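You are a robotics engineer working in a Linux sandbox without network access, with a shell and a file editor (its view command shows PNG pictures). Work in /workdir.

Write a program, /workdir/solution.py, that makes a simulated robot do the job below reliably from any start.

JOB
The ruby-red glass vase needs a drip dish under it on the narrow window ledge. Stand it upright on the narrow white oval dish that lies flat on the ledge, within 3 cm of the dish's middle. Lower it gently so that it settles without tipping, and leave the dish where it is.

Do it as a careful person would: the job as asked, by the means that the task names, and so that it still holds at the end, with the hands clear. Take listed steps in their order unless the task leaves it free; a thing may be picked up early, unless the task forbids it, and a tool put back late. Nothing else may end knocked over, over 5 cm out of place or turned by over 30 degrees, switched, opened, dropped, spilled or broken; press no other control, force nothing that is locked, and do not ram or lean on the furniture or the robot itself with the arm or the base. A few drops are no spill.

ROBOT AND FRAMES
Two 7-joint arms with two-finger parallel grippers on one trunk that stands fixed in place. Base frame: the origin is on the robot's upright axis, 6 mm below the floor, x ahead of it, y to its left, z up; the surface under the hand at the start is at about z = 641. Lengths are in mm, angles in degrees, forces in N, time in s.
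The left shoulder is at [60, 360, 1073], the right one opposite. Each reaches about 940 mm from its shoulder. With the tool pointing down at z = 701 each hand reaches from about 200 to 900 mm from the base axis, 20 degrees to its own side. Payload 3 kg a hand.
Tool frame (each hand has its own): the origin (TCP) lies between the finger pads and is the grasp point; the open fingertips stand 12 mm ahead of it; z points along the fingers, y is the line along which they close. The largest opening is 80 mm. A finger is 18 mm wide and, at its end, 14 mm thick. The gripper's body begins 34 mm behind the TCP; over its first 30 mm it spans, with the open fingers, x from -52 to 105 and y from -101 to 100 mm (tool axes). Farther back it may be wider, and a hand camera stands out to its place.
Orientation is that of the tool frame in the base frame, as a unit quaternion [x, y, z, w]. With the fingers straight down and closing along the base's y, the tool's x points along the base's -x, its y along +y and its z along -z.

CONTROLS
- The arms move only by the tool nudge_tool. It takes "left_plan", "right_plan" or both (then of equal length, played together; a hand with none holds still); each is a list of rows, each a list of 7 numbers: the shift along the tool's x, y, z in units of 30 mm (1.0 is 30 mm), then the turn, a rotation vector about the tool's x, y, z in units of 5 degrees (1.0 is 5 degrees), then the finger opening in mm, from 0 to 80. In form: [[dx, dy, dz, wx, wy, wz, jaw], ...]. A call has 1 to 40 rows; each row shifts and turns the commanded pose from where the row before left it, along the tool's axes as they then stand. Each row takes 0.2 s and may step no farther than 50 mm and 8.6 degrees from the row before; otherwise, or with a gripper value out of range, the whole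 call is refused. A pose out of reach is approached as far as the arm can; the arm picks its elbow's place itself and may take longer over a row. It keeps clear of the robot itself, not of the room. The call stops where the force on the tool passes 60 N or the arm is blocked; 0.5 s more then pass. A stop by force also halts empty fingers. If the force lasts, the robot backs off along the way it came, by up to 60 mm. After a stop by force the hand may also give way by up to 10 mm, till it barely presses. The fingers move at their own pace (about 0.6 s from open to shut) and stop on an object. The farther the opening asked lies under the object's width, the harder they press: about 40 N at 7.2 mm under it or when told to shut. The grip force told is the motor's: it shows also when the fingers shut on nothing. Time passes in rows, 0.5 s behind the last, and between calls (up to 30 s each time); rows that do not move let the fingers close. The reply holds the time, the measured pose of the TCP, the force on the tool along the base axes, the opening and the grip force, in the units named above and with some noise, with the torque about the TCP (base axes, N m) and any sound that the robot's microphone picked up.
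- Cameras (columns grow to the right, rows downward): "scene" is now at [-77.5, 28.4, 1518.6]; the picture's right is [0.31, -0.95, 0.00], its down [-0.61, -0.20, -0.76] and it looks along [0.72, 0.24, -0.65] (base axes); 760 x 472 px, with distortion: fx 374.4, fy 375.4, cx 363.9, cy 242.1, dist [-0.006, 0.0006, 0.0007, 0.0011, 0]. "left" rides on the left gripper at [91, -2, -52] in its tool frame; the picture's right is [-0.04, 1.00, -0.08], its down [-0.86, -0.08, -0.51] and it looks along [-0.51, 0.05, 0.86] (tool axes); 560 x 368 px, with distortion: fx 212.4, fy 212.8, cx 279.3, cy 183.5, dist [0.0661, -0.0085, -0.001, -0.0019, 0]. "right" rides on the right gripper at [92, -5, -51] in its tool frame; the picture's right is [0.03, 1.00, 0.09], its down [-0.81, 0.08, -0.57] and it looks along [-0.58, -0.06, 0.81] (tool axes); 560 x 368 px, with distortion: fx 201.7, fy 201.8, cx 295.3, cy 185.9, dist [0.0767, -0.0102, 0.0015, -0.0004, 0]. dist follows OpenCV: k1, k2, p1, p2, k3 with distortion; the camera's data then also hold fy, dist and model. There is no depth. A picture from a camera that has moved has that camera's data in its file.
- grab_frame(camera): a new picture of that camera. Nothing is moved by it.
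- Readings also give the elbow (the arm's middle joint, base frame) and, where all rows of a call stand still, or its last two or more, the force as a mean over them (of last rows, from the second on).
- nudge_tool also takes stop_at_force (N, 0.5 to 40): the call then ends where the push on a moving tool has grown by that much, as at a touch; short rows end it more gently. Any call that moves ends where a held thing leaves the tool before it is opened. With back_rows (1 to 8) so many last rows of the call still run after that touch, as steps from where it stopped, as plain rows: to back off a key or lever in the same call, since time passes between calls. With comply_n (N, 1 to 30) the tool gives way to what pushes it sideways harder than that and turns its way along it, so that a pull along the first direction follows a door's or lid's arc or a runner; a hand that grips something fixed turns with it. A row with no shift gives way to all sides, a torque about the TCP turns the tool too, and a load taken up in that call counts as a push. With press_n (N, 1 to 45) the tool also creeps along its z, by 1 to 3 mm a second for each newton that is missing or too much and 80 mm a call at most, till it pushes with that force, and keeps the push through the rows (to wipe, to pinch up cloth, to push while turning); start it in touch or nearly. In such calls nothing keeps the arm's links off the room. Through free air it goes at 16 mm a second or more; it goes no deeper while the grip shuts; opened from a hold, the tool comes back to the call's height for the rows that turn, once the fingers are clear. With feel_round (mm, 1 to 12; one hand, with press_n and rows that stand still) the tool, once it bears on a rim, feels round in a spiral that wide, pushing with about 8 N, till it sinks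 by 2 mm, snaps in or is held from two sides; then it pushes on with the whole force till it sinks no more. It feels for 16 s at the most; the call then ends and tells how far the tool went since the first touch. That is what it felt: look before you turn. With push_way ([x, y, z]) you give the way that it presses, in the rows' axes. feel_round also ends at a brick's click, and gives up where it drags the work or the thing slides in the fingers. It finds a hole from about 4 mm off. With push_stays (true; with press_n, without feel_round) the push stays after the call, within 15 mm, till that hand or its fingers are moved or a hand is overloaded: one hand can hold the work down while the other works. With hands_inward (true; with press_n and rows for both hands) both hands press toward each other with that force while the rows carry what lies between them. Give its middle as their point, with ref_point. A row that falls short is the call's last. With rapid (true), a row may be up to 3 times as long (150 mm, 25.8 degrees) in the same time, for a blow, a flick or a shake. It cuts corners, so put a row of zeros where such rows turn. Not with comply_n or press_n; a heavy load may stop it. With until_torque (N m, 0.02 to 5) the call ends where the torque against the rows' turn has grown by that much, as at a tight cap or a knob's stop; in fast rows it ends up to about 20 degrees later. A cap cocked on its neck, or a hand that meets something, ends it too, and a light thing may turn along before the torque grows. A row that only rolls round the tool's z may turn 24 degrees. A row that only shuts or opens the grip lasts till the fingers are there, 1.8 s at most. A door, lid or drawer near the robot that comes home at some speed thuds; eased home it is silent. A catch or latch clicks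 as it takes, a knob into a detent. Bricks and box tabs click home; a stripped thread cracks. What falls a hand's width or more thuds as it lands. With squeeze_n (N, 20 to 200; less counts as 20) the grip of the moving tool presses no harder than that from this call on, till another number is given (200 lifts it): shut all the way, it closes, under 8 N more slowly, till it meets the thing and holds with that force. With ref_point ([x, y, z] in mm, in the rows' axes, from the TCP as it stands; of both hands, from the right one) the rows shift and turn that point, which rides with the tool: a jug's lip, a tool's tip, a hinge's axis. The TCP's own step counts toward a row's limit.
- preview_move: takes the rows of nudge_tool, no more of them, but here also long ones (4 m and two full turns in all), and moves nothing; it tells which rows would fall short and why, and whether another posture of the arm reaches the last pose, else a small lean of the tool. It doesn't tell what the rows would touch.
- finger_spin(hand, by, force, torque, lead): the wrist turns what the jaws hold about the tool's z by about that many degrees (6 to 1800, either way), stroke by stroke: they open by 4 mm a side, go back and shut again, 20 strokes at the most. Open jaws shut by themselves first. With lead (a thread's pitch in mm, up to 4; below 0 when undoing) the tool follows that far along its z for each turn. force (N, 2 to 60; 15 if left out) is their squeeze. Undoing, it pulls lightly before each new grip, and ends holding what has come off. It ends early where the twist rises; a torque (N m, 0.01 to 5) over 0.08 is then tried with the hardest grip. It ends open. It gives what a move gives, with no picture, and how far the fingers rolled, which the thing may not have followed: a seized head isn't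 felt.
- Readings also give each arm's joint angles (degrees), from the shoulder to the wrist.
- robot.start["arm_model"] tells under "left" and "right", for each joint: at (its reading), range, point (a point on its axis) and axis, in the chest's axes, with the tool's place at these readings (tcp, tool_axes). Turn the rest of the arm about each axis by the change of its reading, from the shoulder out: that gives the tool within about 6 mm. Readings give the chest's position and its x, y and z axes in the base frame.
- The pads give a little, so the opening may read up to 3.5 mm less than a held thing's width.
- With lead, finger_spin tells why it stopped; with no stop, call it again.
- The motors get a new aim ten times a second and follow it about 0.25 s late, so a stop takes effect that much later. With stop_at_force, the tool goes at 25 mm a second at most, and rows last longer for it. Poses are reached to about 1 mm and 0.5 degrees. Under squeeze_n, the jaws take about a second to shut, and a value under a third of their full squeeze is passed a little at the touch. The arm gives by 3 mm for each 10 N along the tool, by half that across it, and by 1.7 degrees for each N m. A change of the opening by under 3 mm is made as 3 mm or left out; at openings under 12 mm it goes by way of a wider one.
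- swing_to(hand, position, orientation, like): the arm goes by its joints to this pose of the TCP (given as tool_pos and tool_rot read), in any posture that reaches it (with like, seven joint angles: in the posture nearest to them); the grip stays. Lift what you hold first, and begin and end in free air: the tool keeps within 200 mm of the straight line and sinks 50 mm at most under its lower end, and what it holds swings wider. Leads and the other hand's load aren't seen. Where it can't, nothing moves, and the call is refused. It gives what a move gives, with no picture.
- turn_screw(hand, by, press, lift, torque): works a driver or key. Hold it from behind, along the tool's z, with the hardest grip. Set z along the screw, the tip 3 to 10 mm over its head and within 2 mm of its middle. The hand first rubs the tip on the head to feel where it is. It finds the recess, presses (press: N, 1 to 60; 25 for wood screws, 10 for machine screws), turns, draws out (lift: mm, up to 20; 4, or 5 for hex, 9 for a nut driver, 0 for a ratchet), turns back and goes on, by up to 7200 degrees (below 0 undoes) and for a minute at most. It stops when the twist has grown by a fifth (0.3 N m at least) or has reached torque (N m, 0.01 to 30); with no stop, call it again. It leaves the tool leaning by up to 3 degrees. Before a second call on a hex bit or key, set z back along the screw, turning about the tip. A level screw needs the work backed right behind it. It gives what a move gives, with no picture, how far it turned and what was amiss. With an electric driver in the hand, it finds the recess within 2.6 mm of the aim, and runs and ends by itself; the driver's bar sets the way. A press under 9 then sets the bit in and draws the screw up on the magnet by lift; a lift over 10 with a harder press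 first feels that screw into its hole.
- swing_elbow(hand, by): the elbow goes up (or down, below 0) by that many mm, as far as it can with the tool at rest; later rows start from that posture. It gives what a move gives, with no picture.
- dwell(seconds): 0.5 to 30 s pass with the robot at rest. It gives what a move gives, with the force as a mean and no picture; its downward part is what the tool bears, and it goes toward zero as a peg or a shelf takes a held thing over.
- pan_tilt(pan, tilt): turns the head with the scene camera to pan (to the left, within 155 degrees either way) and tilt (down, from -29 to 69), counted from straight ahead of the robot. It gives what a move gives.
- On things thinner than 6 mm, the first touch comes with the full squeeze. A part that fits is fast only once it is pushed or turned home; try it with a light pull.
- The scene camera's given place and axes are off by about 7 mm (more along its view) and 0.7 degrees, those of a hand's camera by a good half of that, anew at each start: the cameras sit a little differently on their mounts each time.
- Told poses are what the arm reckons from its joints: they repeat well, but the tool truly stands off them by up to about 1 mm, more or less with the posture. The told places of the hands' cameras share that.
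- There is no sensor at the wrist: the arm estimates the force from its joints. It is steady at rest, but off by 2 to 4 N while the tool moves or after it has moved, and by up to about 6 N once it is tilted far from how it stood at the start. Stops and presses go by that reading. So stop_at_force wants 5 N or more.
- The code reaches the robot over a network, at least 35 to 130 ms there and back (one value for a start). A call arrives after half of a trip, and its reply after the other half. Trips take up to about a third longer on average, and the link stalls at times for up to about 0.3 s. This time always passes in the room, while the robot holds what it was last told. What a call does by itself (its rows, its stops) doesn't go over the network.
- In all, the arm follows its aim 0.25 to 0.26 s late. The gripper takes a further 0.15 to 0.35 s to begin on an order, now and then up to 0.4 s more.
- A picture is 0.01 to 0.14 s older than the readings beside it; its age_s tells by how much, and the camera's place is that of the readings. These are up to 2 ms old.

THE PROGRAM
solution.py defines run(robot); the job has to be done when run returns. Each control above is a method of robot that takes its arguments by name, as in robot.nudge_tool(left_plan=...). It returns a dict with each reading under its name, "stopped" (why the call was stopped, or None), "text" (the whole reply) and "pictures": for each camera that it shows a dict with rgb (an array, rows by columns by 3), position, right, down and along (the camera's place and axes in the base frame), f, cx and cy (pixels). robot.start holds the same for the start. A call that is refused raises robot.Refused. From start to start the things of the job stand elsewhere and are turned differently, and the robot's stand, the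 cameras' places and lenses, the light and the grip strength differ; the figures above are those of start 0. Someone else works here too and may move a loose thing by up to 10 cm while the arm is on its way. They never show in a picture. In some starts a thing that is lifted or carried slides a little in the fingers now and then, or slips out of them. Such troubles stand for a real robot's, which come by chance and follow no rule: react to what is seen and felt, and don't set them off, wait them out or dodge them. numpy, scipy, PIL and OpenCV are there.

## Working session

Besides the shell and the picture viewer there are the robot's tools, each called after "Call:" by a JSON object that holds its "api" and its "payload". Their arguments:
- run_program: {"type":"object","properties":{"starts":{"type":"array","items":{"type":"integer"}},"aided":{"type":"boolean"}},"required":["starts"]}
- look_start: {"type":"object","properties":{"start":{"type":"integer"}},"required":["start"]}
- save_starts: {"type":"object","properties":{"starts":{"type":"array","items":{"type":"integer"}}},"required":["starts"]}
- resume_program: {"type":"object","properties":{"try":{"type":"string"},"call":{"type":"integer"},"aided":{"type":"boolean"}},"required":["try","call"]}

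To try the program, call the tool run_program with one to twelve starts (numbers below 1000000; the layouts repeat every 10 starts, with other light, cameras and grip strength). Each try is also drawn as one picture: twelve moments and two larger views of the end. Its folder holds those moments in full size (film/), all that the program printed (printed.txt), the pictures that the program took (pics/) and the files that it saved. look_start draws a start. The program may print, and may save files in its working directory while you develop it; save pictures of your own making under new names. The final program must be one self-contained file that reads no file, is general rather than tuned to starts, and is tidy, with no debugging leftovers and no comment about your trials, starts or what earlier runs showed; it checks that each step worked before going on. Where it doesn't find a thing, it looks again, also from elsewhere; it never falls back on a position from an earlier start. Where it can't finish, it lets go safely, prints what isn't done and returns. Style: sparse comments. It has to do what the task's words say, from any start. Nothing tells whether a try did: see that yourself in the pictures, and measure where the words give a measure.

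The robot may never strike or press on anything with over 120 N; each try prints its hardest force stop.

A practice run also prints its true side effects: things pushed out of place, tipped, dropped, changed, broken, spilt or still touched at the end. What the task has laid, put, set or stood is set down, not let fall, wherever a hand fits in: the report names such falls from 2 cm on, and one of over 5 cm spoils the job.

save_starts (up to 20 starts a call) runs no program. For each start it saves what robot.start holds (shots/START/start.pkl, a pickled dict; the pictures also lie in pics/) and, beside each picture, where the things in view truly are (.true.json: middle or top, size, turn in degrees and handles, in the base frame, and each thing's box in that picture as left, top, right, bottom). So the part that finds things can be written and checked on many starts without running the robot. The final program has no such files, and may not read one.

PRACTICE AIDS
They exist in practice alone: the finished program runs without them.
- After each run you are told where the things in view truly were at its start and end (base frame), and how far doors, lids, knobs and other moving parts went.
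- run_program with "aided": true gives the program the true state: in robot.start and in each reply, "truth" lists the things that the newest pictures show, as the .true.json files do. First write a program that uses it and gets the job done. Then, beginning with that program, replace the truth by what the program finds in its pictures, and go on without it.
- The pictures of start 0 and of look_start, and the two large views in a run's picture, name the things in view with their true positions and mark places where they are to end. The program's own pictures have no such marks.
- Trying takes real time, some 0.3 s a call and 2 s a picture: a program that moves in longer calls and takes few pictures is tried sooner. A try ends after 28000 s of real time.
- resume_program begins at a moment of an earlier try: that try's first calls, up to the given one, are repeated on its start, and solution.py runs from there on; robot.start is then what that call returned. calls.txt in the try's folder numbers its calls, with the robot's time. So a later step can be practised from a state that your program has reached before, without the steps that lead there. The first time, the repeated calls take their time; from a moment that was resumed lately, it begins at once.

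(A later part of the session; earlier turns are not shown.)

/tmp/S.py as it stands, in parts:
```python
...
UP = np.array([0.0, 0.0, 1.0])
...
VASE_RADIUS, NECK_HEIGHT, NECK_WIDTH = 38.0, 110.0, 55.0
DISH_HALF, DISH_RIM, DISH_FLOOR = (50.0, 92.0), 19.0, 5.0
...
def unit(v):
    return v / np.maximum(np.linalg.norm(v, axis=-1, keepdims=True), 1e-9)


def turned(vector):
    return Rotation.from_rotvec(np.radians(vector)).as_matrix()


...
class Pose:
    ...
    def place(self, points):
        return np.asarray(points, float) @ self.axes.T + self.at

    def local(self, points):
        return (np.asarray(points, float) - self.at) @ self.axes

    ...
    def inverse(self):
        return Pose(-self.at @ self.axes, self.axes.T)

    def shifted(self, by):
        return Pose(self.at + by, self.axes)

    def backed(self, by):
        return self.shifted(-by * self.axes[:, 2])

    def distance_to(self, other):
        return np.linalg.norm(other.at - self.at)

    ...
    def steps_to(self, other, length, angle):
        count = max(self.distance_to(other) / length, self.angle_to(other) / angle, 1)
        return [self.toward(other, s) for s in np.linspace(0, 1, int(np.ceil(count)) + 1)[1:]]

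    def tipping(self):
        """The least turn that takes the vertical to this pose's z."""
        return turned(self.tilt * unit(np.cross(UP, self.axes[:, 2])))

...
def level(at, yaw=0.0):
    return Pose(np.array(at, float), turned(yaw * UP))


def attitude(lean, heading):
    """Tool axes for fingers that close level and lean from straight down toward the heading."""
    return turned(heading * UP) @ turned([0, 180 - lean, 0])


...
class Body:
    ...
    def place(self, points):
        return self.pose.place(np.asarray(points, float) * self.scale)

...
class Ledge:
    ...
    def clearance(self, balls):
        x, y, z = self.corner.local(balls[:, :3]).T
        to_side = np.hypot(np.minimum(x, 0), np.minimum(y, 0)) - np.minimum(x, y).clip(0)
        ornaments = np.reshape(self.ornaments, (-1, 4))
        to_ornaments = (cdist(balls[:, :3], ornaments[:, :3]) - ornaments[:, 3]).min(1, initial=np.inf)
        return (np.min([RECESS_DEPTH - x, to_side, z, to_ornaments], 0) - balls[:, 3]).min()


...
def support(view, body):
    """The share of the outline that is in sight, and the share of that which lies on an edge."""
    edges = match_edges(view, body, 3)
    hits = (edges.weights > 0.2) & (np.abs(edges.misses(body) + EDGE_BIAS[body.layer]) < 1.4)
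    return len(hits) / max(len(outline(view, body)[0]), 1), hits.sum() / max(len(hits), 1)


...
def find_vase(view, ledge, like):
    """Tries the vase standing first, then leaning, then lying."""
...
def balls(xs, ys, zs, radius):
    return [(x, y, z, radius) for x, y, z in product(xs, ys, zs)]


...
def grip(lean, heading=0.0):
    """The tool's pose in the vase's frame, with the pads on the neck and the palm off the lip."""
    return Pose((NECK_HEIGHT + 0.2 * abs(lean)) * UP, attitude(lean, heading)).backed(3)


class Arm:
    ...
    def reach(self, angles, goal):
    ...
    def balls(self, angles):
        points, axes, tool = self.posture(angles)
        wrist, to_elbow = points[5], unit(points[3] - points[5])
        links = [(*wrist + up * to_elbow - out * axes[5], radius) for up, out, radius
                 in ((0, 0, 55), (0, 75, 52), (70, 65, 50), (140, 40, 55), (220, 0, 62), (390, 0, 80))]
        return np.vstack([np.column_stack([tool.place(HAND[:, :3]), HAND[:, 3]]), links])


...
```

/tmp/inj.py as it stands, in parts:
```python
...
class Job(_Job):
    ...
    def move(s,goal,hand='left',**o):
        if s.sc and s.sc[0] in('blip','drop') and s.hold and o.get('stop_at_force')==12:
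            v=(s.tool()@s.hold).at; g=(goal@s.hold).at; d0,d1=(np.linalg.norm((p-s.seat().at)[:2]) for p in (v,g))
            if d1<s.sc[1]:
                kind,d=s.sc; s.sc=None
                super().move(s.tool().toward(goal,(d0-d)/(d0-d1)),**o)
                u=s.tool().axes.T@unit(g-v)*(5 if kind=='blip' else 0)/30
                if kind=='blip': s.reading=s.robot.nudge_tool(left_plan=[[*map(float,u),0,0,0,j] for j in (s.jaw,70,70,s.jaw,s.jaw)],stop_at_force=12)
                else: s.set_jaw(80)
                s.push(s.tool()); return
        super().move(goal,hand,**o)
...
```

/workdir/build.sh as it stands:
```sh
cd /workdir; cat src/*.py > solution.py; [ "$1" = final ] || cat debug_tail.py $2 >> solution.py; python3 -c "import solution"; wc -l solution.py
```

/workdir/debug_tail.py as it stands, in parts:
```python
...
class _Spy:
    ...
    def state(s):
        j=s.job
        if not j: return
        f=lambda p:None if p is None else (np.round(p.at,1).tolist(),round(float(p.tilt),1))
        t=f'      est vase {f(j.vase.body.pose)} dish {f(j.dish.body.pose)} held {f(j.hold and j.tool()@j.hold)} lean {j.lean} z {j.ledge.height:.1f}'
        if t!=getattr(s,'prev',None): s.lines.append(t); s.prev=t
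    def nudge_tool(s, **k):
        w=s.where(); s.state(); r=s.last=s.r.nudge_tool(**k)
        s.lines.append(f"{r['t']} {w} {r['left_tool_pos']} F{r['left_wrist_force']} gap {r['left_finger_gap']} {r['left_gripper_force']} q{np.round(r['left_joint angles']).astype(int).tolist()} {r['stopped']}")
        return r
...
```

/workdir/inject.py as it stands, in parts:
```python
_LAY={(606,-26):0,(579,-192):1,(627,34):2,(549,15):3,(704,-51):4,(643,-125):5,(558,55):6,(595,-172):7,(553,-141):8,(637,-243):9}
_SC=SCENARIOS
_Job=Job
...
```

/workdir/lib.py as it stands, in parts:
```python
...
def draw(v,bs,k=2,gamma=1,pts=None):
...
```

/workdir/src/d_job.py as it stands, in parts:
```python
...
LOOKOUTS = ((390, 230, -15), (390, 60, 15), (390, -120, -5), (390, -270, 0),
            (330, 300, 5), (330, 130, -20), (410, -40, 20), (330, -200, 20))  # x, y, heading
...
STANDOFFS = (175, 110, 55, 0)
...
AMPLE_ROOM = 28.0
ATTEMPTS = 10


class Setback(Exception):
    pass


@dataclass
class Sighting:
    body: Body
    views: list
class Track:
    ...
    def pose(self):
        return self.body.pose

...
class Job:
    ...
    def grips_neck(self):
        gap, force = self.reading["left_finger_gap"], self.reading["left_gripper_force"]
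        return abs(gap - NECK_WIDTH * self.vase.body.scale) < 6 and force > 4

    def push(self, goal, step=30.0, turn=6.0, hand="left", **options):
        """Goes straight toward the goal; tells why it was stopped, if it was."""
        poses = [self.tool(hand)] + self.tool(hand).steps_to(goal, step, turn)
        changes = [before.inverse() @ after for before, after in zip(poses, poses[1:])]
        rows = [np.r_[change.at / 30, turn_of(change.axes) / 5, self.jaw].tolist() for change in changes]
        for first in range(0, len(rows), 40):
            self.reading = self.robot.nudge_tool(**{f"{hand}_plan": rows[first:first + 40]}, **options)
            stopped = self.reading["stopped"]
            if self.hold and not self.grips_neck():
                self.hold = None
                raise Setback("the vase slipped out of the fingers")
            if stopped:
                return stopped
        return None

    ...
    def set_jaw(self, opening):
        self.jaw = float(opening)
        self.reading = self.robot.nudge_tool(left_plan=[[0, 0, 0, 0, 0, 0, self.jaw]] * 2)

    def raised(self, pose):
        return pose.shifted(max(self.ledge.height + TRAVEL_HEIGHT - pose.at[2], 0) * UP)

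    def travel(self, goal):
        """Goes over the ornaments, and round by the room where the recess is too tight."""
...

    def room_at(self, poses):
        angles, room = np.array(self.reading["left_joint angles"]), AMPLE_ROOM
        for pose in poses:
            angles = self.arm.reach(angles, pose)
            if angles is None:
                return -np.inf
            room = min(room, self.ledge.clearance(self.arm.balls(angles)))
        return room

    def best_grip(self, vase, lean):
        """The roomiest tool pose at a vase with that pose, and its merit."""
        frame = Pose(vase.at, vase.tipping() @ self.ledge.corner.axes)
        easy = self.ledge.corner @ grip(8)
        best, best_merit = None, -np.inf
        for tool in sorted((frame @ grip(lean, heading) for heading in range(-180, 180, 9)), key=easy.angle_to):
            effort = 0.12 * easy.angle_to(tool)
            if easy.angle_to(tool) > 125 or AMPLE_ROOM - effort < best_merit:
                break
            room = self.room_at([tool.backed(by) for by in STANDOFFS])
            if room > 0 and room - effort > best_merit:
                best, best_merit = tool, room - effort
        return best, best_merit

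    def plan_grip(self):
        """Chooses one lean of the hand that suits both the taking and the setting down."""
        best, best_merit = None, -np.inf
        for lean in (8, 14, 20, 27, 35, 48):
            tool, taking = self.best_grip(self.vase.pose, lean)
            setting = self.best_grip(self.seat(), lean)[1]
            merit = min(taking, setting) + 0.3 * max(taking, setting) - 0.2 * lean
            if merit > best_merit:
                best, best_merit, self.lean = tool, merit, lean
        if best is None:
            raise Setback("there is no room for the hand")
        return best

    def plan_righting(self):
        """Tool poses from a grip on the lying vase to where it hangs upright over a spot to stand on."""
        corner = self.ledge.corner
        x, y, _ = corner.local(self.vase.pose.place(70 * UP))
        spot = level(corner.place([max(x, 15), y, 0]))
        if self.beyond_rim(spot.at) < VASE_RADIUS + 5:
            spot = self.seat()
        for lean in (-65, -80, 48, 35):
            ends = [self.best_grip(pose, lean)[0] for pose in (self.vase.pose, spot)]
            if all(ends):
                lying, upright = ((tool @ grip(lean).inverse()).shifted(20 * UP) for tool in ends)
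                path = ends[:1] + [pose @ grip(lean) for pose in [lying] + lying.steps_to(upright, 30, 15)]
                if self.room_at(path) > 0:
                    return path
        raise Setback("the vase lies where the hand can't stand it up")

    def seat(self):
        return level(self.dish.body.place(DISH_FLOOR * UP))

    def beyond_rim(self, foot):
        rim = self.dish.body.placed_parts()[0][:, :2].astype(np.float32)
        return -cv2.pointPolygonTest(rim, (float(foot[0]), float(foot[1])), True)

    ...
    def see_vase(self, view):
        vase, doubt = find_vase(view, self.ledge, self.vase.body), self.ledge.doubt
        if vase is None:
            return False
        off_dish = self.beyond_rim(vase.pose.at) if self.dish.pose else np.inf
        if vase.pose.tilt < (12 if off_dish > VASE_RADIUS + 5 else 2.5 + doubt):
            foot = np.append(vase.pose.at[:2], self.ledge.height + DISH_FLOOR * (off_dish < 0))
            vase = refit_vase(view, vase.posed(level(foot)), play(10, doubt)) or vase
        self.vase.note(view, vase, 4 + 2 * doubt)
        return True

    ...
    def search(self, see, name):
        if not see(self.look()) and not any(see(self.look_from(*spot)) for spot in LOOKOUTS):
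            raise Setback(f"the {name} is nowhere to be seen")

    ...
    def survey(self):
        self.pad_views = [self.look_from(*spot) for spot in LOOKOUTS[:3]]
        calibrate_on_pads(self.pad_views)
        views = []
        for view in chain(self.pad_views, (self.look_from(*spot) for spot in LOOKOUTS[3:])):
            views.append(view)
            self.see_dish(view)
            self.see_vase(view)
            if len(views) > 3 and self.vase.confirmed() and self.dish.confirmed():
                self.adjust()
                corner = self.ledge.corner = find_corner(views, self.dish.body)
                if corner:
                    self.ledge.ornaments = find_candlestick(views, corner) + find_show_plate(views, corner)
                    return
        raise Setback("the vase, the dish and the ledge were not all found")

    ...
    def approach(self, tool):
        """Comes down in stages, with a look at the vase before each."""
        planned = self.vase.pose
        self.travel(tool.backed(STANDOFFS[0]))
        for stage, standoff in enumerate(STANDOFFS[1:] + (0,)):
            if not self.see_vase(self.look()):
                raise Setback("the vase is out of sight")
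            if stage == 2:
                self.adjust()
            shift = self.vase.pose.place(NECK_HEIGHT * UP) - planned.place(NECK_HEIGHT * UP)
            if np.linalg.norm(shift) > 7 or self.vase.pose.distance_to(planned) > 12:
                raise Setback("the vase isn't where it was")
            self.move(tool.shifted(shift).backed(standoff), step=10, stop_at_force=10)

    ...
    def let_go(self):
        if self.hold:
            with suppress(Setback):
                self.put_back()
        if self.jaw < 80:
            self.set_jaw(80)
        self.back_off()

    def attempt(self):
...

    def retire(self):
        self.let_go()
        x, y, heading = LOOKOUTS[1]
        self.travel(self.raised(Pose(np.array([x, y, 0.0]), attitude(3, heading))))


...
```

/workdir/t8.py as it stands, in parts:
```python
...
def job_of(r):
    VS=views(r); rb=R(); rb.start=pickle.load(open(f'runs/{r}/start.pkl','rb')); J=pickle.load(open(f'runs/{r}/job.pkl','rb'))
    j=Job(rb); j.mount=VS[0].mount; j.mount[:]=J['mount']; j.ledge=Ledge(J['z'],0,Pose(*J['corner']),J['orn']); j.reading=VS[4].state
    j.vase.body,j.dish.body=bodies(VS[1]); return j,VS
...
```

View /workdir/runs/008_start58/film.png

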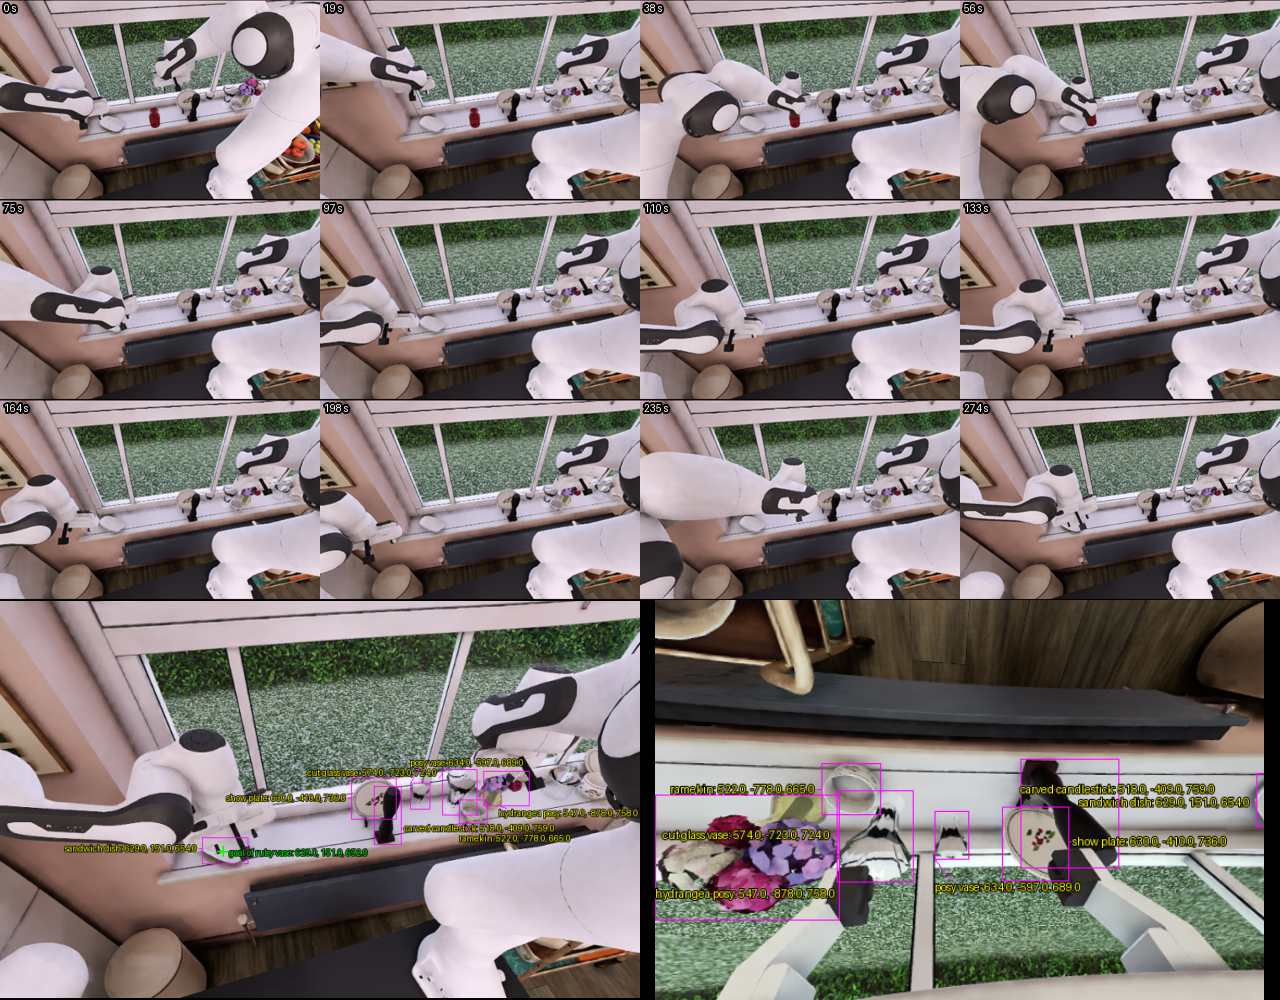

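```bash
cd /workdir && F='s/, (.sand.*//; s/ dish (.*held/ held/; s/ q\[[^]]*\]//'; sed "$F" runs/007_start55/log.txt | grep -m1 -A13 "pick_up/set_jaw" | cut -c1-260; echo; sed "$F" runs/005_start30/log.txt | grep -m1 -A14 "pick_up/set_jaw" | cut -c1-260; echo;  sed "$F" runs/007_start56/log.txt | grep -m2 -A8 "pick_up/set_jaw" | grep -v "est vase" | cut -c1-200; grep -h -c "slipped" runs/00[1-6]*/printed.txt | tr '\n' ' '
```

```text
51.0 pick_up/set_jaw [641.6, -123.2, 749.7] F[-1.3, 0.8, -0.1] gap 54.0 40.9 None
      est vase ([643.0, -124.0, 633.5], 0.0) held ([643.0, -124.0, 633.5], 0.0) lean 20 z 633.5
52.5 pick_up [641.5, -123.4, 763.9] F[-0.6, 1.8, -2.2] gap 54.7 1.7 None
      est vase ([643.0, -124.0, 633.5], 0.0) held None lean 20 z 633.5
54.0 let_go/set_jaw [641.9, -123.6, 764.3] F[-0.9, 1.9, 1.0] gap 79.9 0.0 None
58.2 let_go/back_off [612.0, -119.5, 848.0] F[1.3, 0.6, 0.7] gap 79.9 0.1 None
  #10 look search [('ruby', [649.0, -125.0, 702.0], 0, 635.0)
      est vase ([648.5, -124.1, 633.5], 0.0) held None lean 20 z 633.5
61.2 approach/travel [612.2, -120.0, 948.2] F[-1.7, 1.7, 0.0] gap 79.9 0.1 None
62.1 approach/travel [587.7, -115.6, 948.9] F[0.1, 1.0, 0.6] gap 79.9 0.1 None
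63.2 approach/travel [588.4, -115.8, 915.0] F[-1.5, 0.8, 0.7] gap 79.9 0.0 None
  #11 look approach [('ruby', [649.0, -125.0, 702.0], 0, 635.0)
      est vase ([647.9, -123.4, 633.5], 0.0) held None lean 20 z 633.5
66.7 approach [609.9, -117.6, 853.3] F[-1.6, 2.1, 2.1] gap 79.9 0.0 None


44.9 pick_up/set_jaw [556.9, 55.2, 747.8] F[-0.4, 0.8, -1.3] gap 54.9 59.6 None
46.3 pick_up [557.4, 56.2, 761.7] F[-1.0, 1.2, -4.3] gap 54.9 59.9 None
  #10 look carry [('ruby', [558.0, 56.0, 717.0], 0, 649.0)
50.5 carry [542.5, 134.5, 762.1] F[-1.1, 0.6, 3.1] gap 57.4 59.8 None
  #11 look carry [('ruby', [544.0, 134.0, 703.0], 0, 635.0)
--
72.9 pick_up/set_jaw [542.1, 134.8, 747.8] F[0.5, 2.1, 0.6] gap 54.9 60.0 None
74.3 pick_up [542.6, 134.9, 761.6] F[0.3, 1.2, -5.2] gap 54.9 60.2 None
  #17 look carry [('ruby', [544.0, 135.0, 717.0], 0, 649.0)
75.6 carry [540.1, 147.4, 762.0] F[1.3, 0.5, -0.5] gap 56.6 60.2 None
  #18 look carry [('ruby', [541.0, 148.0, 703.0], 0, 635.0)
0 0 0 0 0 0 0 0 0 0 0 0 0 0 0 0 0 0 0 0 0 0 1 0 0 0 0 0 0 0 0 0 0 0 0 0 0 0 
```

```bash
cd /workdir && python3 - <<'E'
p='src/d_job.py'; s=open(p).read()
def rep(a,b):
    global s
    assert s.count(a)==1,a
    s=s.replace(a,b)
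rep('''class Setback(Exception):
    pass
''','''class Setback(Exception):
    """A step didn't work out, so the job begins anew from how things now stand."""


class Impasse(Setback):
    """A setback that beginning anew is unlikely to mend."""
''')
rep('''            if self.hold and not self.grips_neck():
                self.hold = None
                raise Setback("the vase slipped out of the fingers")
''','''            if self.hold and not self.grips_neck():
                self.tighten()
''')
rep('''    def raised(self, pose):''','''    def tighten(self):
        """Shuts a slack grip again: open fingers would let a vase that rests on the dish's rim topple."""
        for _ in range(3):
            self.set_jaw(self.jaw)
            if self.grips_neck():
                return
        self.hold = None
        raise Setback("the vase slipped out of the fingers")

    def raised(self, pose):''')
a=s.index("        spot = level(corner.place([max(x, 15)"); b=s.index("    def seat(self):")
s=s[:a]+'''        spot = corner.place([max(x, 15), y, 0])
        if self.beyond_rim(spot) < VASE_RADIUS + 5:
            spot = self.seat().at
        for lean in (65, 48, 80, -65, -80):
            tool = self.best_grip(self.vase.pose, lean)[0]
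            if tool is None:
                continue
            lying = (tool @ grip(lean).inverse()).shifted(20 * UP)
            for yaw in sorted(range(-90, 91, 15), key=abs):
                upright = Pose(spot + 20 * UP, turned(yaw * UP) @ lying.tipping().T @ lying.axes)
                path = [tool] + [pose @ grip(lean) for pose in [lying] + lying.steps_to(upright, 30, 15)]
                if self.room_at(path + [path[-1].backed(STANDOFFS[1])]) > 5:
                    return path
        raise Impasse("the vase lies where the hand can't stand it up")

'''+s[b:]
rep('raise Setback("there is no room for the hand")','raise Impasse("there is no room for the hand")')
rep('raise Setback(f"the {name} is nowhere','raise Impasse(f"the {name} is nowhere')
rep('raise Setback("the vase, the dish and the ledge','raise Impasse("the vase, the dish and the ledge')
rep('''            foot = np.append(vase.pose.at[:2], self.ledge.height + DISH_FLOOR * (off_dish < 0))
''','''            above = 0 if off_dish > 15 else DISH_RIM if off_dish > -30 else DISH_FLOOR
            foot = np.append(vase.pose.at[:2], self.ledge.height + above)
''')
rep("backed(standoff), step=10, stop_at_force=10)","backed(standoff), step=10 if standoff else 3, stop_at_force=10)")
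s=s[:s.index("    def retire(self):")]+'''    def persevere(self):
        impasses = 0
        for _ in range(ATTEMPTS):
            try:
                self.attempt()
                return True
            except (Setback, self.robot.Refused) as setback:
                print(f"Setback: {setback}.")
                impasses += isinstance(setback, Impasse)
                if impasses == IMPASSES:
                    break
        return False

    def retire(self):
        self.let_go()
        x, y, heading = LOOKOUTS[1]
        self.travel(self.raised(Pose(np.array([x, y, 0.0]), attitude(3, heading))))


def run(robot):
    job = Job(robot)
    done = job.persevere()
    try:
        job.retire()
    except (Setback, robot.Refused) as setback:
        print(f"The hand is not fully drawn back: {setback}.")
    if done:
        print(f"Done: the vase stands upright, {job.vase.pose.distance_to(job.seat()):.0f} mm from the dish's middle.")
    else:
        print("Not done: the vase does not stand in the dish's middle.")
'''
rep("ATTEMPTS = 10","ATTEMPTS, IMPASSES = 12, 3")
open(p,'w').write(s)

p='inject.py'; s=open(p).read()
rep("in('blip','drop')","in('blip','drop','weak')")
rep("""                else: s.set_jaw(80)""","""                elif kind=='weak':
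                    u=s.tool().axes.T@unit(g-v)*9/30
                    s.reading=s.robot.nudge_tool(left_plan=[[0,0,0,0,0,0,59]]*2+[[*map(float,u),0,0,0,59]]*2,stop_at_force=12)
                else: s.set_jaw(80)""")
open(p,'w').write(s)
E
cat > t12.py <<'E'
from t8 import *
for r in ('008_start53','008_start57','008_start59','007_start56'):
    j,VS=job_of(r); v=[v for v in VS if 'search' in v.tag][-1]; j.reading=v.state; t=time.time(); b=j.vase.body=find_vase(v,j.ledge,j.vase.body); c=j.ledge.corner; print(r,time.time()-t)
    try:
        P=j.plan_righting(); q=np.array(j.reading['left_joint angles'])
        for p in P[::2]+P[-1:]: q=j.arm.reach(q,p); print('  ',c.local(p.at).round(),(c.axes.T@p.axes[:,2]),q.round())
    except Setback as e: print(e)
E
python3 t12.py
sed "s/SCENARIOS/{0:('weak',100),1:('drop',75),3:('tip',55,-380,40),7:('drop',70),8:('weak',62),9:('weak',85)}/" inject.py > /tmp/inj.py; bash build.sh dev /tmp/inj.py
```

```text
008_start53 0.6777536869049072
   [  40. -521.   37.] [ 0.11  0.42 -0.9 ] [-108.  -78.  146.   61.   15.   63.  -47.]
   [  40. -528.   80.] [ 0.09  0.21 -0.97] [-108.  -66.  149.   77.   21.   50.  -54.]
   [  40. -523.  120.] [ 0.06 -0.23 -0.97] [-119.  -51.  164.   95.   42.   28.  -79.]
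   [  42. -499.  143.] [ 0.02 -0.63 -0.77] [-123.  -46.  164.  102.   90.   36. -124.]
   [  45. -464.  144.] [ 0.   -0.91 -0.42] [-133.  -47.  164.  107.  111.   62. -147.]
   [  45. -464.  144.] [ 0.   -0.91 -0.42] [-133.  -47.  164.  107.  111.   62. -147.]
008_start57 1.1923859119415283
   [  48. -363.   35.] [ 0.18  0.49 -0.85] [ 36.  78.  17.  54. -51.  70. -21.]
   [  49. -371.   78.] [ 0.2   0.28 -0.94] [ 28.  65.  21.  72. -50.  55. -17.]
   [  49. -367.  119.] [ 0.23 -0.17 -0.96] [ 12.  57.  29.  91. -49.  26. -16.]
   [  47. -343.  143.] [ 0.26 -0.58 -0.77] [ -9.  64.  42. 102. -48.   2. -27.]
   [  44. -306.  144.] [ 0.28 -0.86 -0.42] [-35.  97.  63. 106. -55.   2. -51.]
   [  44. -306.  144.] [ 0.28 -0.86 -0.42] [-35.  97.  63. 106. -55.   2. -51.]
008_start59 2.2334001064300537
the vase lies where the hand can't stand it up
007_start56 1.7573473453521729
   [  21. -458.   39.] [-0.03  0.45 -0.89] [ 13.  63.  31.  90. -52.  67. -18.]
   [  21. -465.   81.] [-0.05  0.24 -0.97] [  4.  56.  37. 101. -51.  55. -20.]
   [  21. -460.  121.] [-0.09 -0.21 -0.97] [-15.  54.  46. 116. -50.  30. -29.]
   [  23. -436.  144.] [-0.12 -0.62 -0.78] [-37.  67.  55. 125. -49.  14. -47.]
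   [  26. -401.  144.] [-0.14 -0.9  -0.42] [-60.  97.  61. 127. -47.  19. -74.]
   [  26. -401.  144.] [-0.14 -0.9  -0.42] [-60.  97.  61. 127. -47.  19. -74.]
1069 solution.py
```

```bash
cd /workdir && python3 - <<'E'
p='src/d_job.py'; s=open(p).read()
a=s.index("    def room_at(self, poses):"); b=s.index("    def best_grip(")
s=s[:a]+'''    def postures(self, poses):
        """The joint angles at each pose in turn; none at all if one is out of reach."""
        postures = [np.array(self.reading["left_joint angles"])]
        for pose in poses:
            postures.append(self.arm.reach(postures[-1], pose))
            if postures[-1] is None:
                return []
        return postures[1:]

    def room_at(self, poses):
        rooms = [self.ledge.clearance(self.arm.balls(angles)) for angles in self.postures(poses)]
        return min(*rooms, AMPLE_ROOM) if rooms else -np.inf

'''+s[b:]
a=s.index("        for lean in (65, 48"); b=s.index("    def seat(self):")
s=s[:a]+'''        paths = []
        for lean in (48, 65, 80, -65, -80):
            tool = self.best_grip(self.vase.pose, lean)[0]
            if tool is None:
                continue
            lying = (tool @ grip(lean).inverse()).shifted(20 * UP)
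            for yaw in range(-90, 91, 15):
                upright = Pose(spot + 20 * UP, turned(yaw * UP) @ lying.tipping().T @ lying.axes)
                paths.append([tool] + [pose @ grip(lean) for pose in [lying] + lying.steps_to(upright, 30, 15)])
        paths = [path for path in paths if self.room_at(path + [path[-1].backed(STANDOFFS[1])]) > 5]
        if not paths:
            raise Impasse("the vase lies where the hand can't stand it up")
        return min(paths, key=lambda path: np.ptp(self.postures(path), axis=0).sum())

'''+s[b:]
open(p,'w').write(s)
E
time python3 t12.py;  bash build.sh dev /tmp/inj.py
```

```text
008_start53 0.7045481204986572
   [  40. -523.   38.] [ 0.1   0.18 -0.98] [-95. -83. 128.  74.  56.  55. 111.]
   [  39. -530.   81.] [ 0.08 -0.05 -1.  ] [-94. -73. 131.  84.  65.  48.  99.]
   [  40. -524.  121.] [ 0.04 -0.48 -0.88] [-103.  -58.  143.   96.   90.   42.   70.]
   [  42. -500.  145.] [ 0.01 -0.81 -0.58] [-115.  -50.  150.  104.  113.   57.   43.]
   [  45. -464.  147.] [-0.   -0.98 -0.17] [-129.  -53.  156.  107.  123.   84.   29.]
   [  45. -464.  147.] [-0.   -0.98 -0.17] [-129.  -53.  156.  107.  123.   84.   29.]
008_start57 1.2700974941253662
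   [  48. -363.   35.] [ 0.18  0.49 -0.85] [ 36.  78.  17.  54. -51.  70. -21.]
   [  49. -371.   78.] [ 0.2   0.28 -0.94] [ 28.  65.  21.  72. -50.  55. -17.]
   [  49. -367.  119.] [ 0.23 -0.17 -0.96] [ 12.  57.  29.  91. -49.  26. -16.]
   [  47. -343.  143.] [ 0.26 -0.58 -0.77] [ -9.  64.  42. 102. -48.   2. -27.]
   [  44. -306.  144.] [ 0.28 -0.86 -0.42] [-35.  97.  63. 106. -55.   2. -51.]
   [  44. -306.  144.] [ 0.28 -0.86 -0.42] [-35.  97.  63. 106. -55.   2. -51.]
008_start59 2.487802743911743
the vase lies where the hand can't stand it up
007_start56 1.89908766746521
   [  21. -458.   39.] [-0.03  0.45 -0.89] [ 13.  63.  31.  90. -52.  67. -18.]
   [  24. -465.   81.] [-0.03  0.23 -0.97] [  4.  56.  36. 101. -52.  54. -18.]
   [  27. -461.  120.] [-0.01 -0.22 -0.98] [-12.  52.  42. 117. -54.  25. -18.]
   [  28. -436.  144.] [ 0.04 -0.63 -0.78] [-28.  59.  45. 126. -59.  -2. -24.]
   [  25. -401.  144.] [ 0.09 -0.9  -0.42] [-55.  92.  53. 127. -73.  -3. -42.]
   [  25. -401.  144.] [ 0.09 -0.9  -0.42] [-55.  92.  53. 127. -73.  -3. -42.]
1075 solution.py
real	0m14.026s
user	0m13.907s
sys	0m0.292s
```

Call:
{"api": "run_program", "payload": {"starts": [50,51,53,55,57,58,59], "aided": true}}

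```text
start 50: the program ran to its end; ended at 108 s after 78 calls; force stops 0; side effects: none; picture: runs/009_start50/film.png
truly, at the start (base frame, mm): ruby vase middle [606.0, -26.0, 708.0], turned 140.0 degrees; sandwich dish middle [583.0, 180.0, 651.0], turned -142.0 degrees; carved candlestick middle [533.0, -341.0, 754.0], turned -177.0 degrees; yeast tab of the shopping reminder middle [485.0, 537.0, 1110.0], turned to 0.0 degrees (shut 0.0, open 150.0); show plate middle [644.0, -327.0, 732.0], turned -97.0 degrees; vinegar tab of the shopping reminder middle [485.0, 537.0, 1146.0], turned to 0.0 degrees (shut 0.0, open 150.0); plate easel middle [626.0, -325.0, 701.0], turned -97.0 degrees
truly, at the end (base frame, mm): ruby vase middle [584.0, 180.0, 713.0], turned 137.0 degrees; sandwich dish middle [583.0, 180.0, 651.0], turned -142.0 degrees; cut glass vase middle [609.0, -638.0, 720.0], turned -127.0 degrees; hydrangea posy middle [626.0, -802.0, 754.0], turned -177.0 degrees; carved candlestick middle [533.0, -341.0, 754.0], turned -177.0 degrees; ramekin middle [562.0, -701.0, 662.0], turned -92.0 degrees; nectarine middle [285.0, -839.0, 651.0], turned 11.0 degrees
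truly, parts that move: yeast tab of the shopping reminder turns from 0 (shut) to 150 (open) degrees: 0 at the start, 0 to 0 on the way, 0 at the end; vinegar tab of the shopping reminder turns from 0 (shut) to 150 (open) degrees: 0 at the start, 0 to 0 on the way, 0 at the end; radiator bleed knob turns from 0 (shut) to 90 (open) degrees: -0 at the start, -0 to -0 on the way, -0 at the end
scenario ('weak', 100)
Setback: the vase has slid in the fingers.
Done: the vase stands upright, 1 mm from the dish's middle.

start 51: the program ran to its end; ended at 152 s after 109 calls; force stops 0; side effects: none; picture: runs/009_start51/film.png
truly, at the start (base frame, mm): ruby vase middle [579.0, -192.0, 706.0], turned 79.0 degrees; sandwich dish middle [667.0, 245.0, 649.0], turned -171.0 degrees; carved candlestick middle [545.0, -361.0, 762.0], turned -178.0 degrees; show plate middle [658.0, -340.0, 731.0], turned -103.0 degrees; plate easel middle [640.0, -336.0, 699.0], turned -103.0 degrees; posy vase middle [650.0, -514.0, 684.0], turned 129.0 degrees
truly, at the end (base frame, mm): ruby vase middle [667.0, 244.0, 711.0], turned 92.0 degrees; sandwich dish middle [666.0, 244.0, 649.0], turned -171.0 degrees; hydrangea posy middle [597.0, -811.0, 753.0], turned 177.0 degrees; carved candlestick middle [545.0, -361.0, 762.0], turned -178.0 degrees; cut glass vase middle [618.0, -653.0, 718.0], turned -159.0 degrees; ramekin middle [547.0, -711.0, 660.0], turned -141.0 degrees; nectarine middle [253.0, -824.0, 630.0], turned 5.0 degrees
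truly, parts that move: radiator bleed knob turns from 0 (shut) to 90 (open) degrees: -0 at the start, -0 to -0 on the way, -0 at the end
scenario ('drop', 75)
Setback: the vase slipped out of the fingers.
Setback: the vase slipped out of the fingers.
Done: the vase stands upright, 1 mm from the dish's middle.

start 53: the program ran to its end; ended at 375 s after 160 calls; force stops 0; side effects: red jar tipped; picture: runs/009_start53/film.png
truly, at the start (base frame, mm): ruby vase middle [549.0, 15.0, 707.0], turned -180.0 degrees; sandwich dish middle [564.0, 212.0, 649.0], turned -20.0 degrees; show plate middle [599.0, -353.0, 731.0], turned -102.0 degrees; carved candlestick middle [488.0, -357.0, 768.0], turned 178.0 degrees; plate easel middle [581.0, -349.0, 700.0], turned -102.0 degrees
truly, at the end (base frame, mm): ruby vase middle [554.0, -90.0, 677.0], turned 175.0 degrees; sandwich dish middle [564.0, 212.0, 649.0], turned -20.0 degrees; hydrangea posy middle [540.0, -824.0, 753.0], turned 178.0 degrees; cut glass vase middle [546.0, -654.0, 719.0], turned 138.0 degrees; carved candlestick middle [488.0, -357.0, 768.0], turned 178.0 degrees; ramekin middle [481.0, -705.0, 660.0], turned -92.0 degrees; posy vase middle [594.0, -524.0, 685.0], turned -153.0 degrees; show plate middle [599.0, -353.0, 731.0], turned -102.0 degrees; flower vase middle [546.0, -828.0, 692.0], turned 178.0 degrees
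truly, parts that move: radiator bleed knob turns from 0 (shut) to 90 (open) degrees: -0 at the start, -0 to -0 on the way, -0 at the end
scenario ('tip', 55, -380, 40)
Setback: test tip.
Setback: the vase is out of sight.
Setback: the vase is out of sight.
Setback: the vase is out of sight.
Setback: the vase is out of sight.
Setback: the vase is out of sight.
Setback: the vase is out of sight.
Setback: the vase is out of sight.
Setback: the vase is out of sight.
Setback: the vase is out of sight.
Setback: the vase is out of sight.
Setback: the vase is out of sight.
The hand is not fully drawn back: the left hand fell short.
Not done: the vase does not stand in the dish's middle.

start 55: the program ran to its end; ended at 136 s after 86 calls; force stops 0; side effects: none; picture: runs/009_start55/film.png
truly, at the start (base frame, mm): ruby vase middle [643.0, -124.0, 702.0], turned 125.0 degrees; sandwich dish middle [591.0, 326.0, 645.0], turned -36.0 degrees; carved candlestick middle [528.0, -252.0, 764.0], turned 178.0 degrees; show plate middle [642.0, -302.0, 726.0], turned -99.0 degrees; plate easel middle [624.0, -299.0, 695.0], turned -99.0 degrees; posy vase middle [666.0, -479.0, 680.0], turned -128.0 degrees
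truly, at the end (base frame, mm): ruby vase middle [592.0, 326.0, 707.0], turned -176.0 degrees; sandwich dish middle [591.0, 326.0, 645.0], turned -36.0 degrees; hydrangea posy middle [609.0, -776.0, 748.0], turned -179.0 degrees; carved candlestick middle [528.0, -252.0, 764.0], turned 178.0 degrees; cut glass vase middle [596.0, -606.0, 714.0], turned 162.0 degrees; ramekin middle [544.0, -660.0, 656.0], turned -89.0 degrees; nectarine middle [265.0, -806.0, 639.0], turned 9.0 degrees; nectarine middle [266.0, -883.0, 682.0], turned -164.0 degrees; nectarine middle [198.0, -807.0, 639.0], turned 56.0 degrees
truly, parts that move: radiator bleed knob turns from 0 (shut) to 90 (open) degrees: -0 at the start, -0 to -0 on the way, -0 at the end
scenario None
Setback: the vase has slid in the fingers.
Done: the vase stands upright, 1 mm from the dish's middle.

start 57: the program ran to its end; ended at 303 s after 148 calls; force stops 0; side effects: red jar tipped; picture: runs/009_start57/film.png
truly, at the start (base frame, mm): ruby vase middle [595.0, -172.0, 710.0], turned -62.0 degrees; sandwich dish middle [646.0, 149.0, 653.0], turned 90.0 degrees; carved candlestick middle [537.0, -453.0, 763.0], turned 175.0 degrees; show plate middle [649.0, -455.0, 734.0], turned -105.0 degrees; plate easel middle [631.0, -450.0, 703.0], turned -105.0 degrees; syrup tab of the shopping reminder middle [611.0, 423.0, 1221.0], turned to 0.0 degrees (shut 0.0, open 150.0); sugar tab of the shopping reminder middle [611.0, 423.0, 1258.0], turned to 0.0 degrees (shut 0.0, open 150.0); soda tab of the shopping reminder middle [611.0, 423.0, 1294.0], turned to 0.0 degrees (shut 0.0, open 150.0)
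truly, at the end (base frame, mm): ruby vase middle [626.0, -23.0, 680.0], turned -5.0 degrees; sandwich dish middle [646.0, 150.0, 653.0], turned 90.0 degrees; carved candlestick middle [537.0, -453.0, 763.0], turned 175.0 degrees; cut glass vase middle [585.0, -751.0, 722.0], turned -163.0 degrees; show plate middle [649.0, -455.0, 734.0], turned -105.0 degrees; hydrangea posy middle [564.0, -923.0, 756.0], turned 175.0 degrees; posy vase middle [651.0, -633.0, 688.0], turned 163.0 degrees
truly, parts that move: syrup tab of the shopping reminder turns from 0 (shut) to 150 (open) degrees: 0 at the start, 0 to 0 on the way, 0 at the end; sugar tab of the shopping reminder turns from 0 (shut) to 150 (open) degrees: 0 at the start, 0 to 0 on the way, 0 at the end; soda tab of the shopping reminder turns from 0 (shut) to 150 (open) degrees: 0 at the start, 0 to 0 on the way, 0 at the end; soap tab of the shopping reminder turns from 0 (shut) to 150 (open) degrees: 150 at the start, 150 to 150 on the way, 150 at the end; radiator bleed knob turns from 0 (shut) to 90 (open) degrees: -0 at the start, -0 to -0 on the way, -0 at the end
scenario ('drop', 70)
Setback: the vase slipped out of the fingers.
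Setback: the vase isn't where it was.
Setback: the vase is out of sight.
Setback: the vase is out of sight.
Setback: the vase is out of sight.
Setback: the vase is out of sight.
Setback: the vase is out of sight.
Setback: the vase is out of sight.
Setback: the vase is out of sight.
Setback: the vase is out of sight.
Setback: the vase is out of sight.
Setback: the vase is out of sight.
The hand is not fully drawn back: the left hand fell short.
Not done: the vase does not stand in the dish's middle.

start 58: the program ran to its end; ended at 92 s after 67 calls; force stops 0; side effects: none; picture: runs/009_start58/film.png
truly, at the start (base frame, mm): ruby vase middle [553.0, -141.0, 712.0], turned -137.0 degrees; sandwich dish middle [629.0, 151.0, 654.0], turned -42.0 degrees; carved candlestick middle [518.0, -409.0, 759.0], turned 175.0 degrees; show plate middle [630.0, -410.0, 736.0], turned -105.0 degrees; plate easel middle [612.0, -405.0, 704.0], turned -105.0 degrees; vinegar tab of the shopping reminder middle [589.0, 468.0, 1150.0], turned to 0.0 degrees (shut 0.0, open 150.0); tea tab of the shopping reminder middle [589.0, 468.0, 1186.0], turned to 0.0 degrees (shut 0.0, open 150.0); posy vase middle [634.0, -597.0, 689.0], turned 126.0 degrees
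truly, at the end (base frame, mm): ruby vase middle [629.0, 150.0, 717.0], turned -139.0 degrees; sandwich dish middle [629.0, 151.0, 654.0], turned -42.0 degrees; carved candlestick middle [518.0, -409.0, 759.0], turned 175.0 degrees; cut glass vase middle [574.0, -723.0, 724.0], turned 123.0 degrees; hydrangea posy middle [547.0, -878.0, 758.0], turned 175.0 degrees; posy vase middle [634.0, -597.0, 689.0], turned 126.0 degrees; ramekin middle [522.0, -778.0, 665.0], turned -137.0 degrees; show plate middle [630.0, -410.0, 736.0], turned -105.0 degrees
truly, parts that move: vinegar tab of the shopping reminder turns from 0 (shut) to 150 (open) degrees: 0 at the start, 0 to 0 on the way, 0 at the end; tea tab of the shopping reminder turns from 0 (shut) to 150 (open) degrees: 0 at the start, 0 to 0 on the way, 0 at the end; radiator bleed knob turns from 0 (shut) to 90 (open) degrees: -0 at the start, -0 to -0 on the way, -0 at the end
scenario ('weak', 62)
Done: the vase stands upright, 1 mm from the dish's middle.

start 59: the program ran to its end; ended at 104 s after 75 calls; force stops 0; side effects: none; picture: runs/009_start59/film.png
truly, at the start (base frame, mm): ruby vase middle [637.0, -243.0, 702.0], turned 160.0 degrees; sandwich dish middle [592.0, -30.0, 645.0], turned -25.0 degrees; carved candlestick middle [519.0, -368.0, 749.0], turned 150.0 degrees; show plate middle [627.0, -402.0, 726.0], turned -100.0 degrees; yeast tab of the shopping reminder middle [513.0, 470.0, 1103.0], turned to 0.0 degrees (shut 0.0, open 150.0); plate easel middle [609.0, -398.0, 695.0], turned -100.0 degrees; vinegar tab of the shopping reminder middle [513.0, 470.0, 1140.0], turned to 0.0 degrees (shut 0.0, open 150.0); posy vase middle [641.0, -578.0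, 680.0], turned -134.0 degrees; radiator bleed knob middle [440.0, 83.0, 477.0], turned to -0.0 degrees (shut 0.0, open 90.0)
truly, at the end (base frame, mm): ruby vase middle [592.0, -30.0, 707.0], turned 165.0 degrees; sandwich dish middle [592.0, -30.0, 645.0], turned -25.0 degrees; carved candlestick middle [519.0, -368.0, 749.0], turned 150.0 degrees; cut glass vase middle [593.0, -710.0, 714.0], turned 173.0 degrees; hydrangea posy middle [595.0, -868.0, 748.0], turned -148.0 degrees; posy vase middle [641.0, -578.0, 680.0], turned -134.0 degrees
truly, parts that move: yeast tab of the shopping reminder turns from 0 (shut) to 150 (open) degrees: 0 at the start, 0 to 0 on the way, 0 at the end; vinegar tab of the shopping reminder turns from 0 (shut) to 150 (open) degrees: 0 at the start, 0 to 0 on the way, 0 at the end; radiator bleed knob turns from 0 (shut) to 90 (open) degrees: -0 at the start, -0 to -0 on the way, -0 at the end
scenario ('weak', 85)
Setback: the vase is out of sight.
Done: the vase stands upright, 1 mm from the dish's middle.
```

```bash
cd /workdir && F='s/, (.sand.*//; s/ dish (.*held/ held/; s/ q\[[^]]*\]//'; sed "$F" runs/009_start51/log.txt | grep -B5 -A4 -m3 "tighten" | grep -v "est vase"| cut -c1-200; echo; sed "$F" runs/009_start55/log.txt | grep -B3 -A6 -m3 "tighten" | grep -v "est vase"| cut -c1-160; echo; grep "look approach\|look search" runs/009_start59/log.txt | sed "$F" | head -6; cat > t13.py <<'E'
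from t8 import *
ims=[]
for r in ('009_start53','009_start57'):
    j,VS=job_of(r); n=0
    for i,v in enumerate(VS):
        if 'stand_up' in v.tag and n<4:
            n+=1; b=find_vase(v,j.ledge,j.vase.body)
            print(r,i,v.tool.at,b and (b.place(67.6*UP),np.round(support(v,b),2)),v.T.get('ruby vase',{}).get('centre'),v.state['left_joint angles'])
            ims.append(draw(v,[b],k=1))
cv2.imwrite('v/h2.png',np.vstack([np.hstack(ims[i:i+2]) for i in (0,2,4,6)]))
E
python3 t13.py
```

```text
72.9 persevere/carry [650.5, 171.3, 779.2] F[1.9, -1.4, -3.5] gap 54.7 19.5 None
74.3 persevere/carry/set_jaw [650.7, 171.6, 778.8] F[1.1, -0.7, -2.5] gap 79.6 0.1 None
75.1 persevere/carry [650.7, 171.6, 778.8] F[1.2, -0.8, -2.4] gap 79.6 0.1 None
76.1 persevere/carry/tighten/set_jaw [650.7, 171.6, 778.8] F[1.3, -0.7, -2.5] gap 79.6 0.0 None
77.0 persevere/carry/tighten/set_jaw [650.7, 171.6, 778.8] F[1.2, -0.7, -2.4] gap 79.6 0.0 None
78.0 persevere/carry/tighten/set_jaw [650.7, 171.6, 778.8] F[1.3, -0.7, -2.4] gap 79.6 0.0 None
81.7 persevere/let_go/back_off [639.0, 172.5, 856.1] F[1.1, -1.3, 0.0] gap 79.6 0.0 None
  #18 look persevere/search [('ruby', [653.0, 170.0, 727.0], 0, 659.0)

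55.1 persevere/pick_up [642.3, -123.3, 765.5] F[-0.2, 1.4, 0.6] gap 57.1 0.1 None
56.1 persevere/pick_up/tighten/set_jaw [642.0, -123.2, 765.5] F[1.2, 1.4, 1.9] gap 56.2 41.0 None
  #10 look persevere/carry [('ruby', [643.0, -124.0, 702.0], 0, 635.0)
58.8 persevere/let_go/put_back [641.8, -123.3, 765.6] F[-0.3, 1.7, -1.3] gap 56.2 40.8 stopped in row 6 (left hand): the force on the tool changed by as much as
60.3 persevere/let_go/set_jaw [642.2, -123.2, 765.6] F[-0.4, 2.0, 0.0] gap 79.9 0.1 None

009_start53 11 [ 532.5 -211.1  838.3] (array([553.36, -91.06, 676.2 ]), array([0.81, 0.97])) [554.0, -90.0, 677.0] [45.6, 65.4, 18.7, 50.1, -34.0, 83.2, -30.4]
009_start53 12 [ 537.  -185.8  783.2] (array([553.24, -90.21, 675.49]), array([0.76, 0.93])) [554.0, -90.0, 677.0] [42.5, 64.6, 18.0, 60.0, -35.1, 74.2, -28.1]
009_start53 13 [ 542.  -165.9  729.8] (array([553.18, -90.31, 675.55]), array([0.71, 0.82])) [554.0, -90.0, 677.0] [41.4, 67.8, 16.6, 62.0, -36.0, 68.9, -26.9]
009_start53 14 [ 548.2 -146.4  679. ] None [554.0, -90.0, 677.0] [40.7, 72.2, 15.1, 61.8, -37.0, 64.3, -27.1]
009_start57 16 [ 584.1 -167.3  825.2] (array([625.48, -23.06, 680.7 ]), array([0.64, 0.93])) [626.0, -23.0, 680.0] [42.6, 68.2, 20.4, 48.9, -47.0, 85.2, -22.3]
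009_start57 18 [ 550.4 -150.7  825.6] (array([624.91, -22.89, 680.65]), array([1.  , 0.93])) [626.0, -23.0, 680.0] [28.7, 57.7, 36.5, 77.9, -68.4, 77.1, -182.1]
009_start57 19 [ 575.5 -122.9  775.4] (array([624.74, -22.73, 680.2 ]), array([1.  , 0.88])) [626.0, -23.0, 680.0] [27.2, 61.5, 33.4, 77.6, -70.6, 72.4, -181.4]
009_start57 20 [ 597.5 -101.9  728.9] None [626.0, -23.0, 680.0] [26.4, 66.1, 30.6, 75.4, -73.0, 67.7, -181.4]
```

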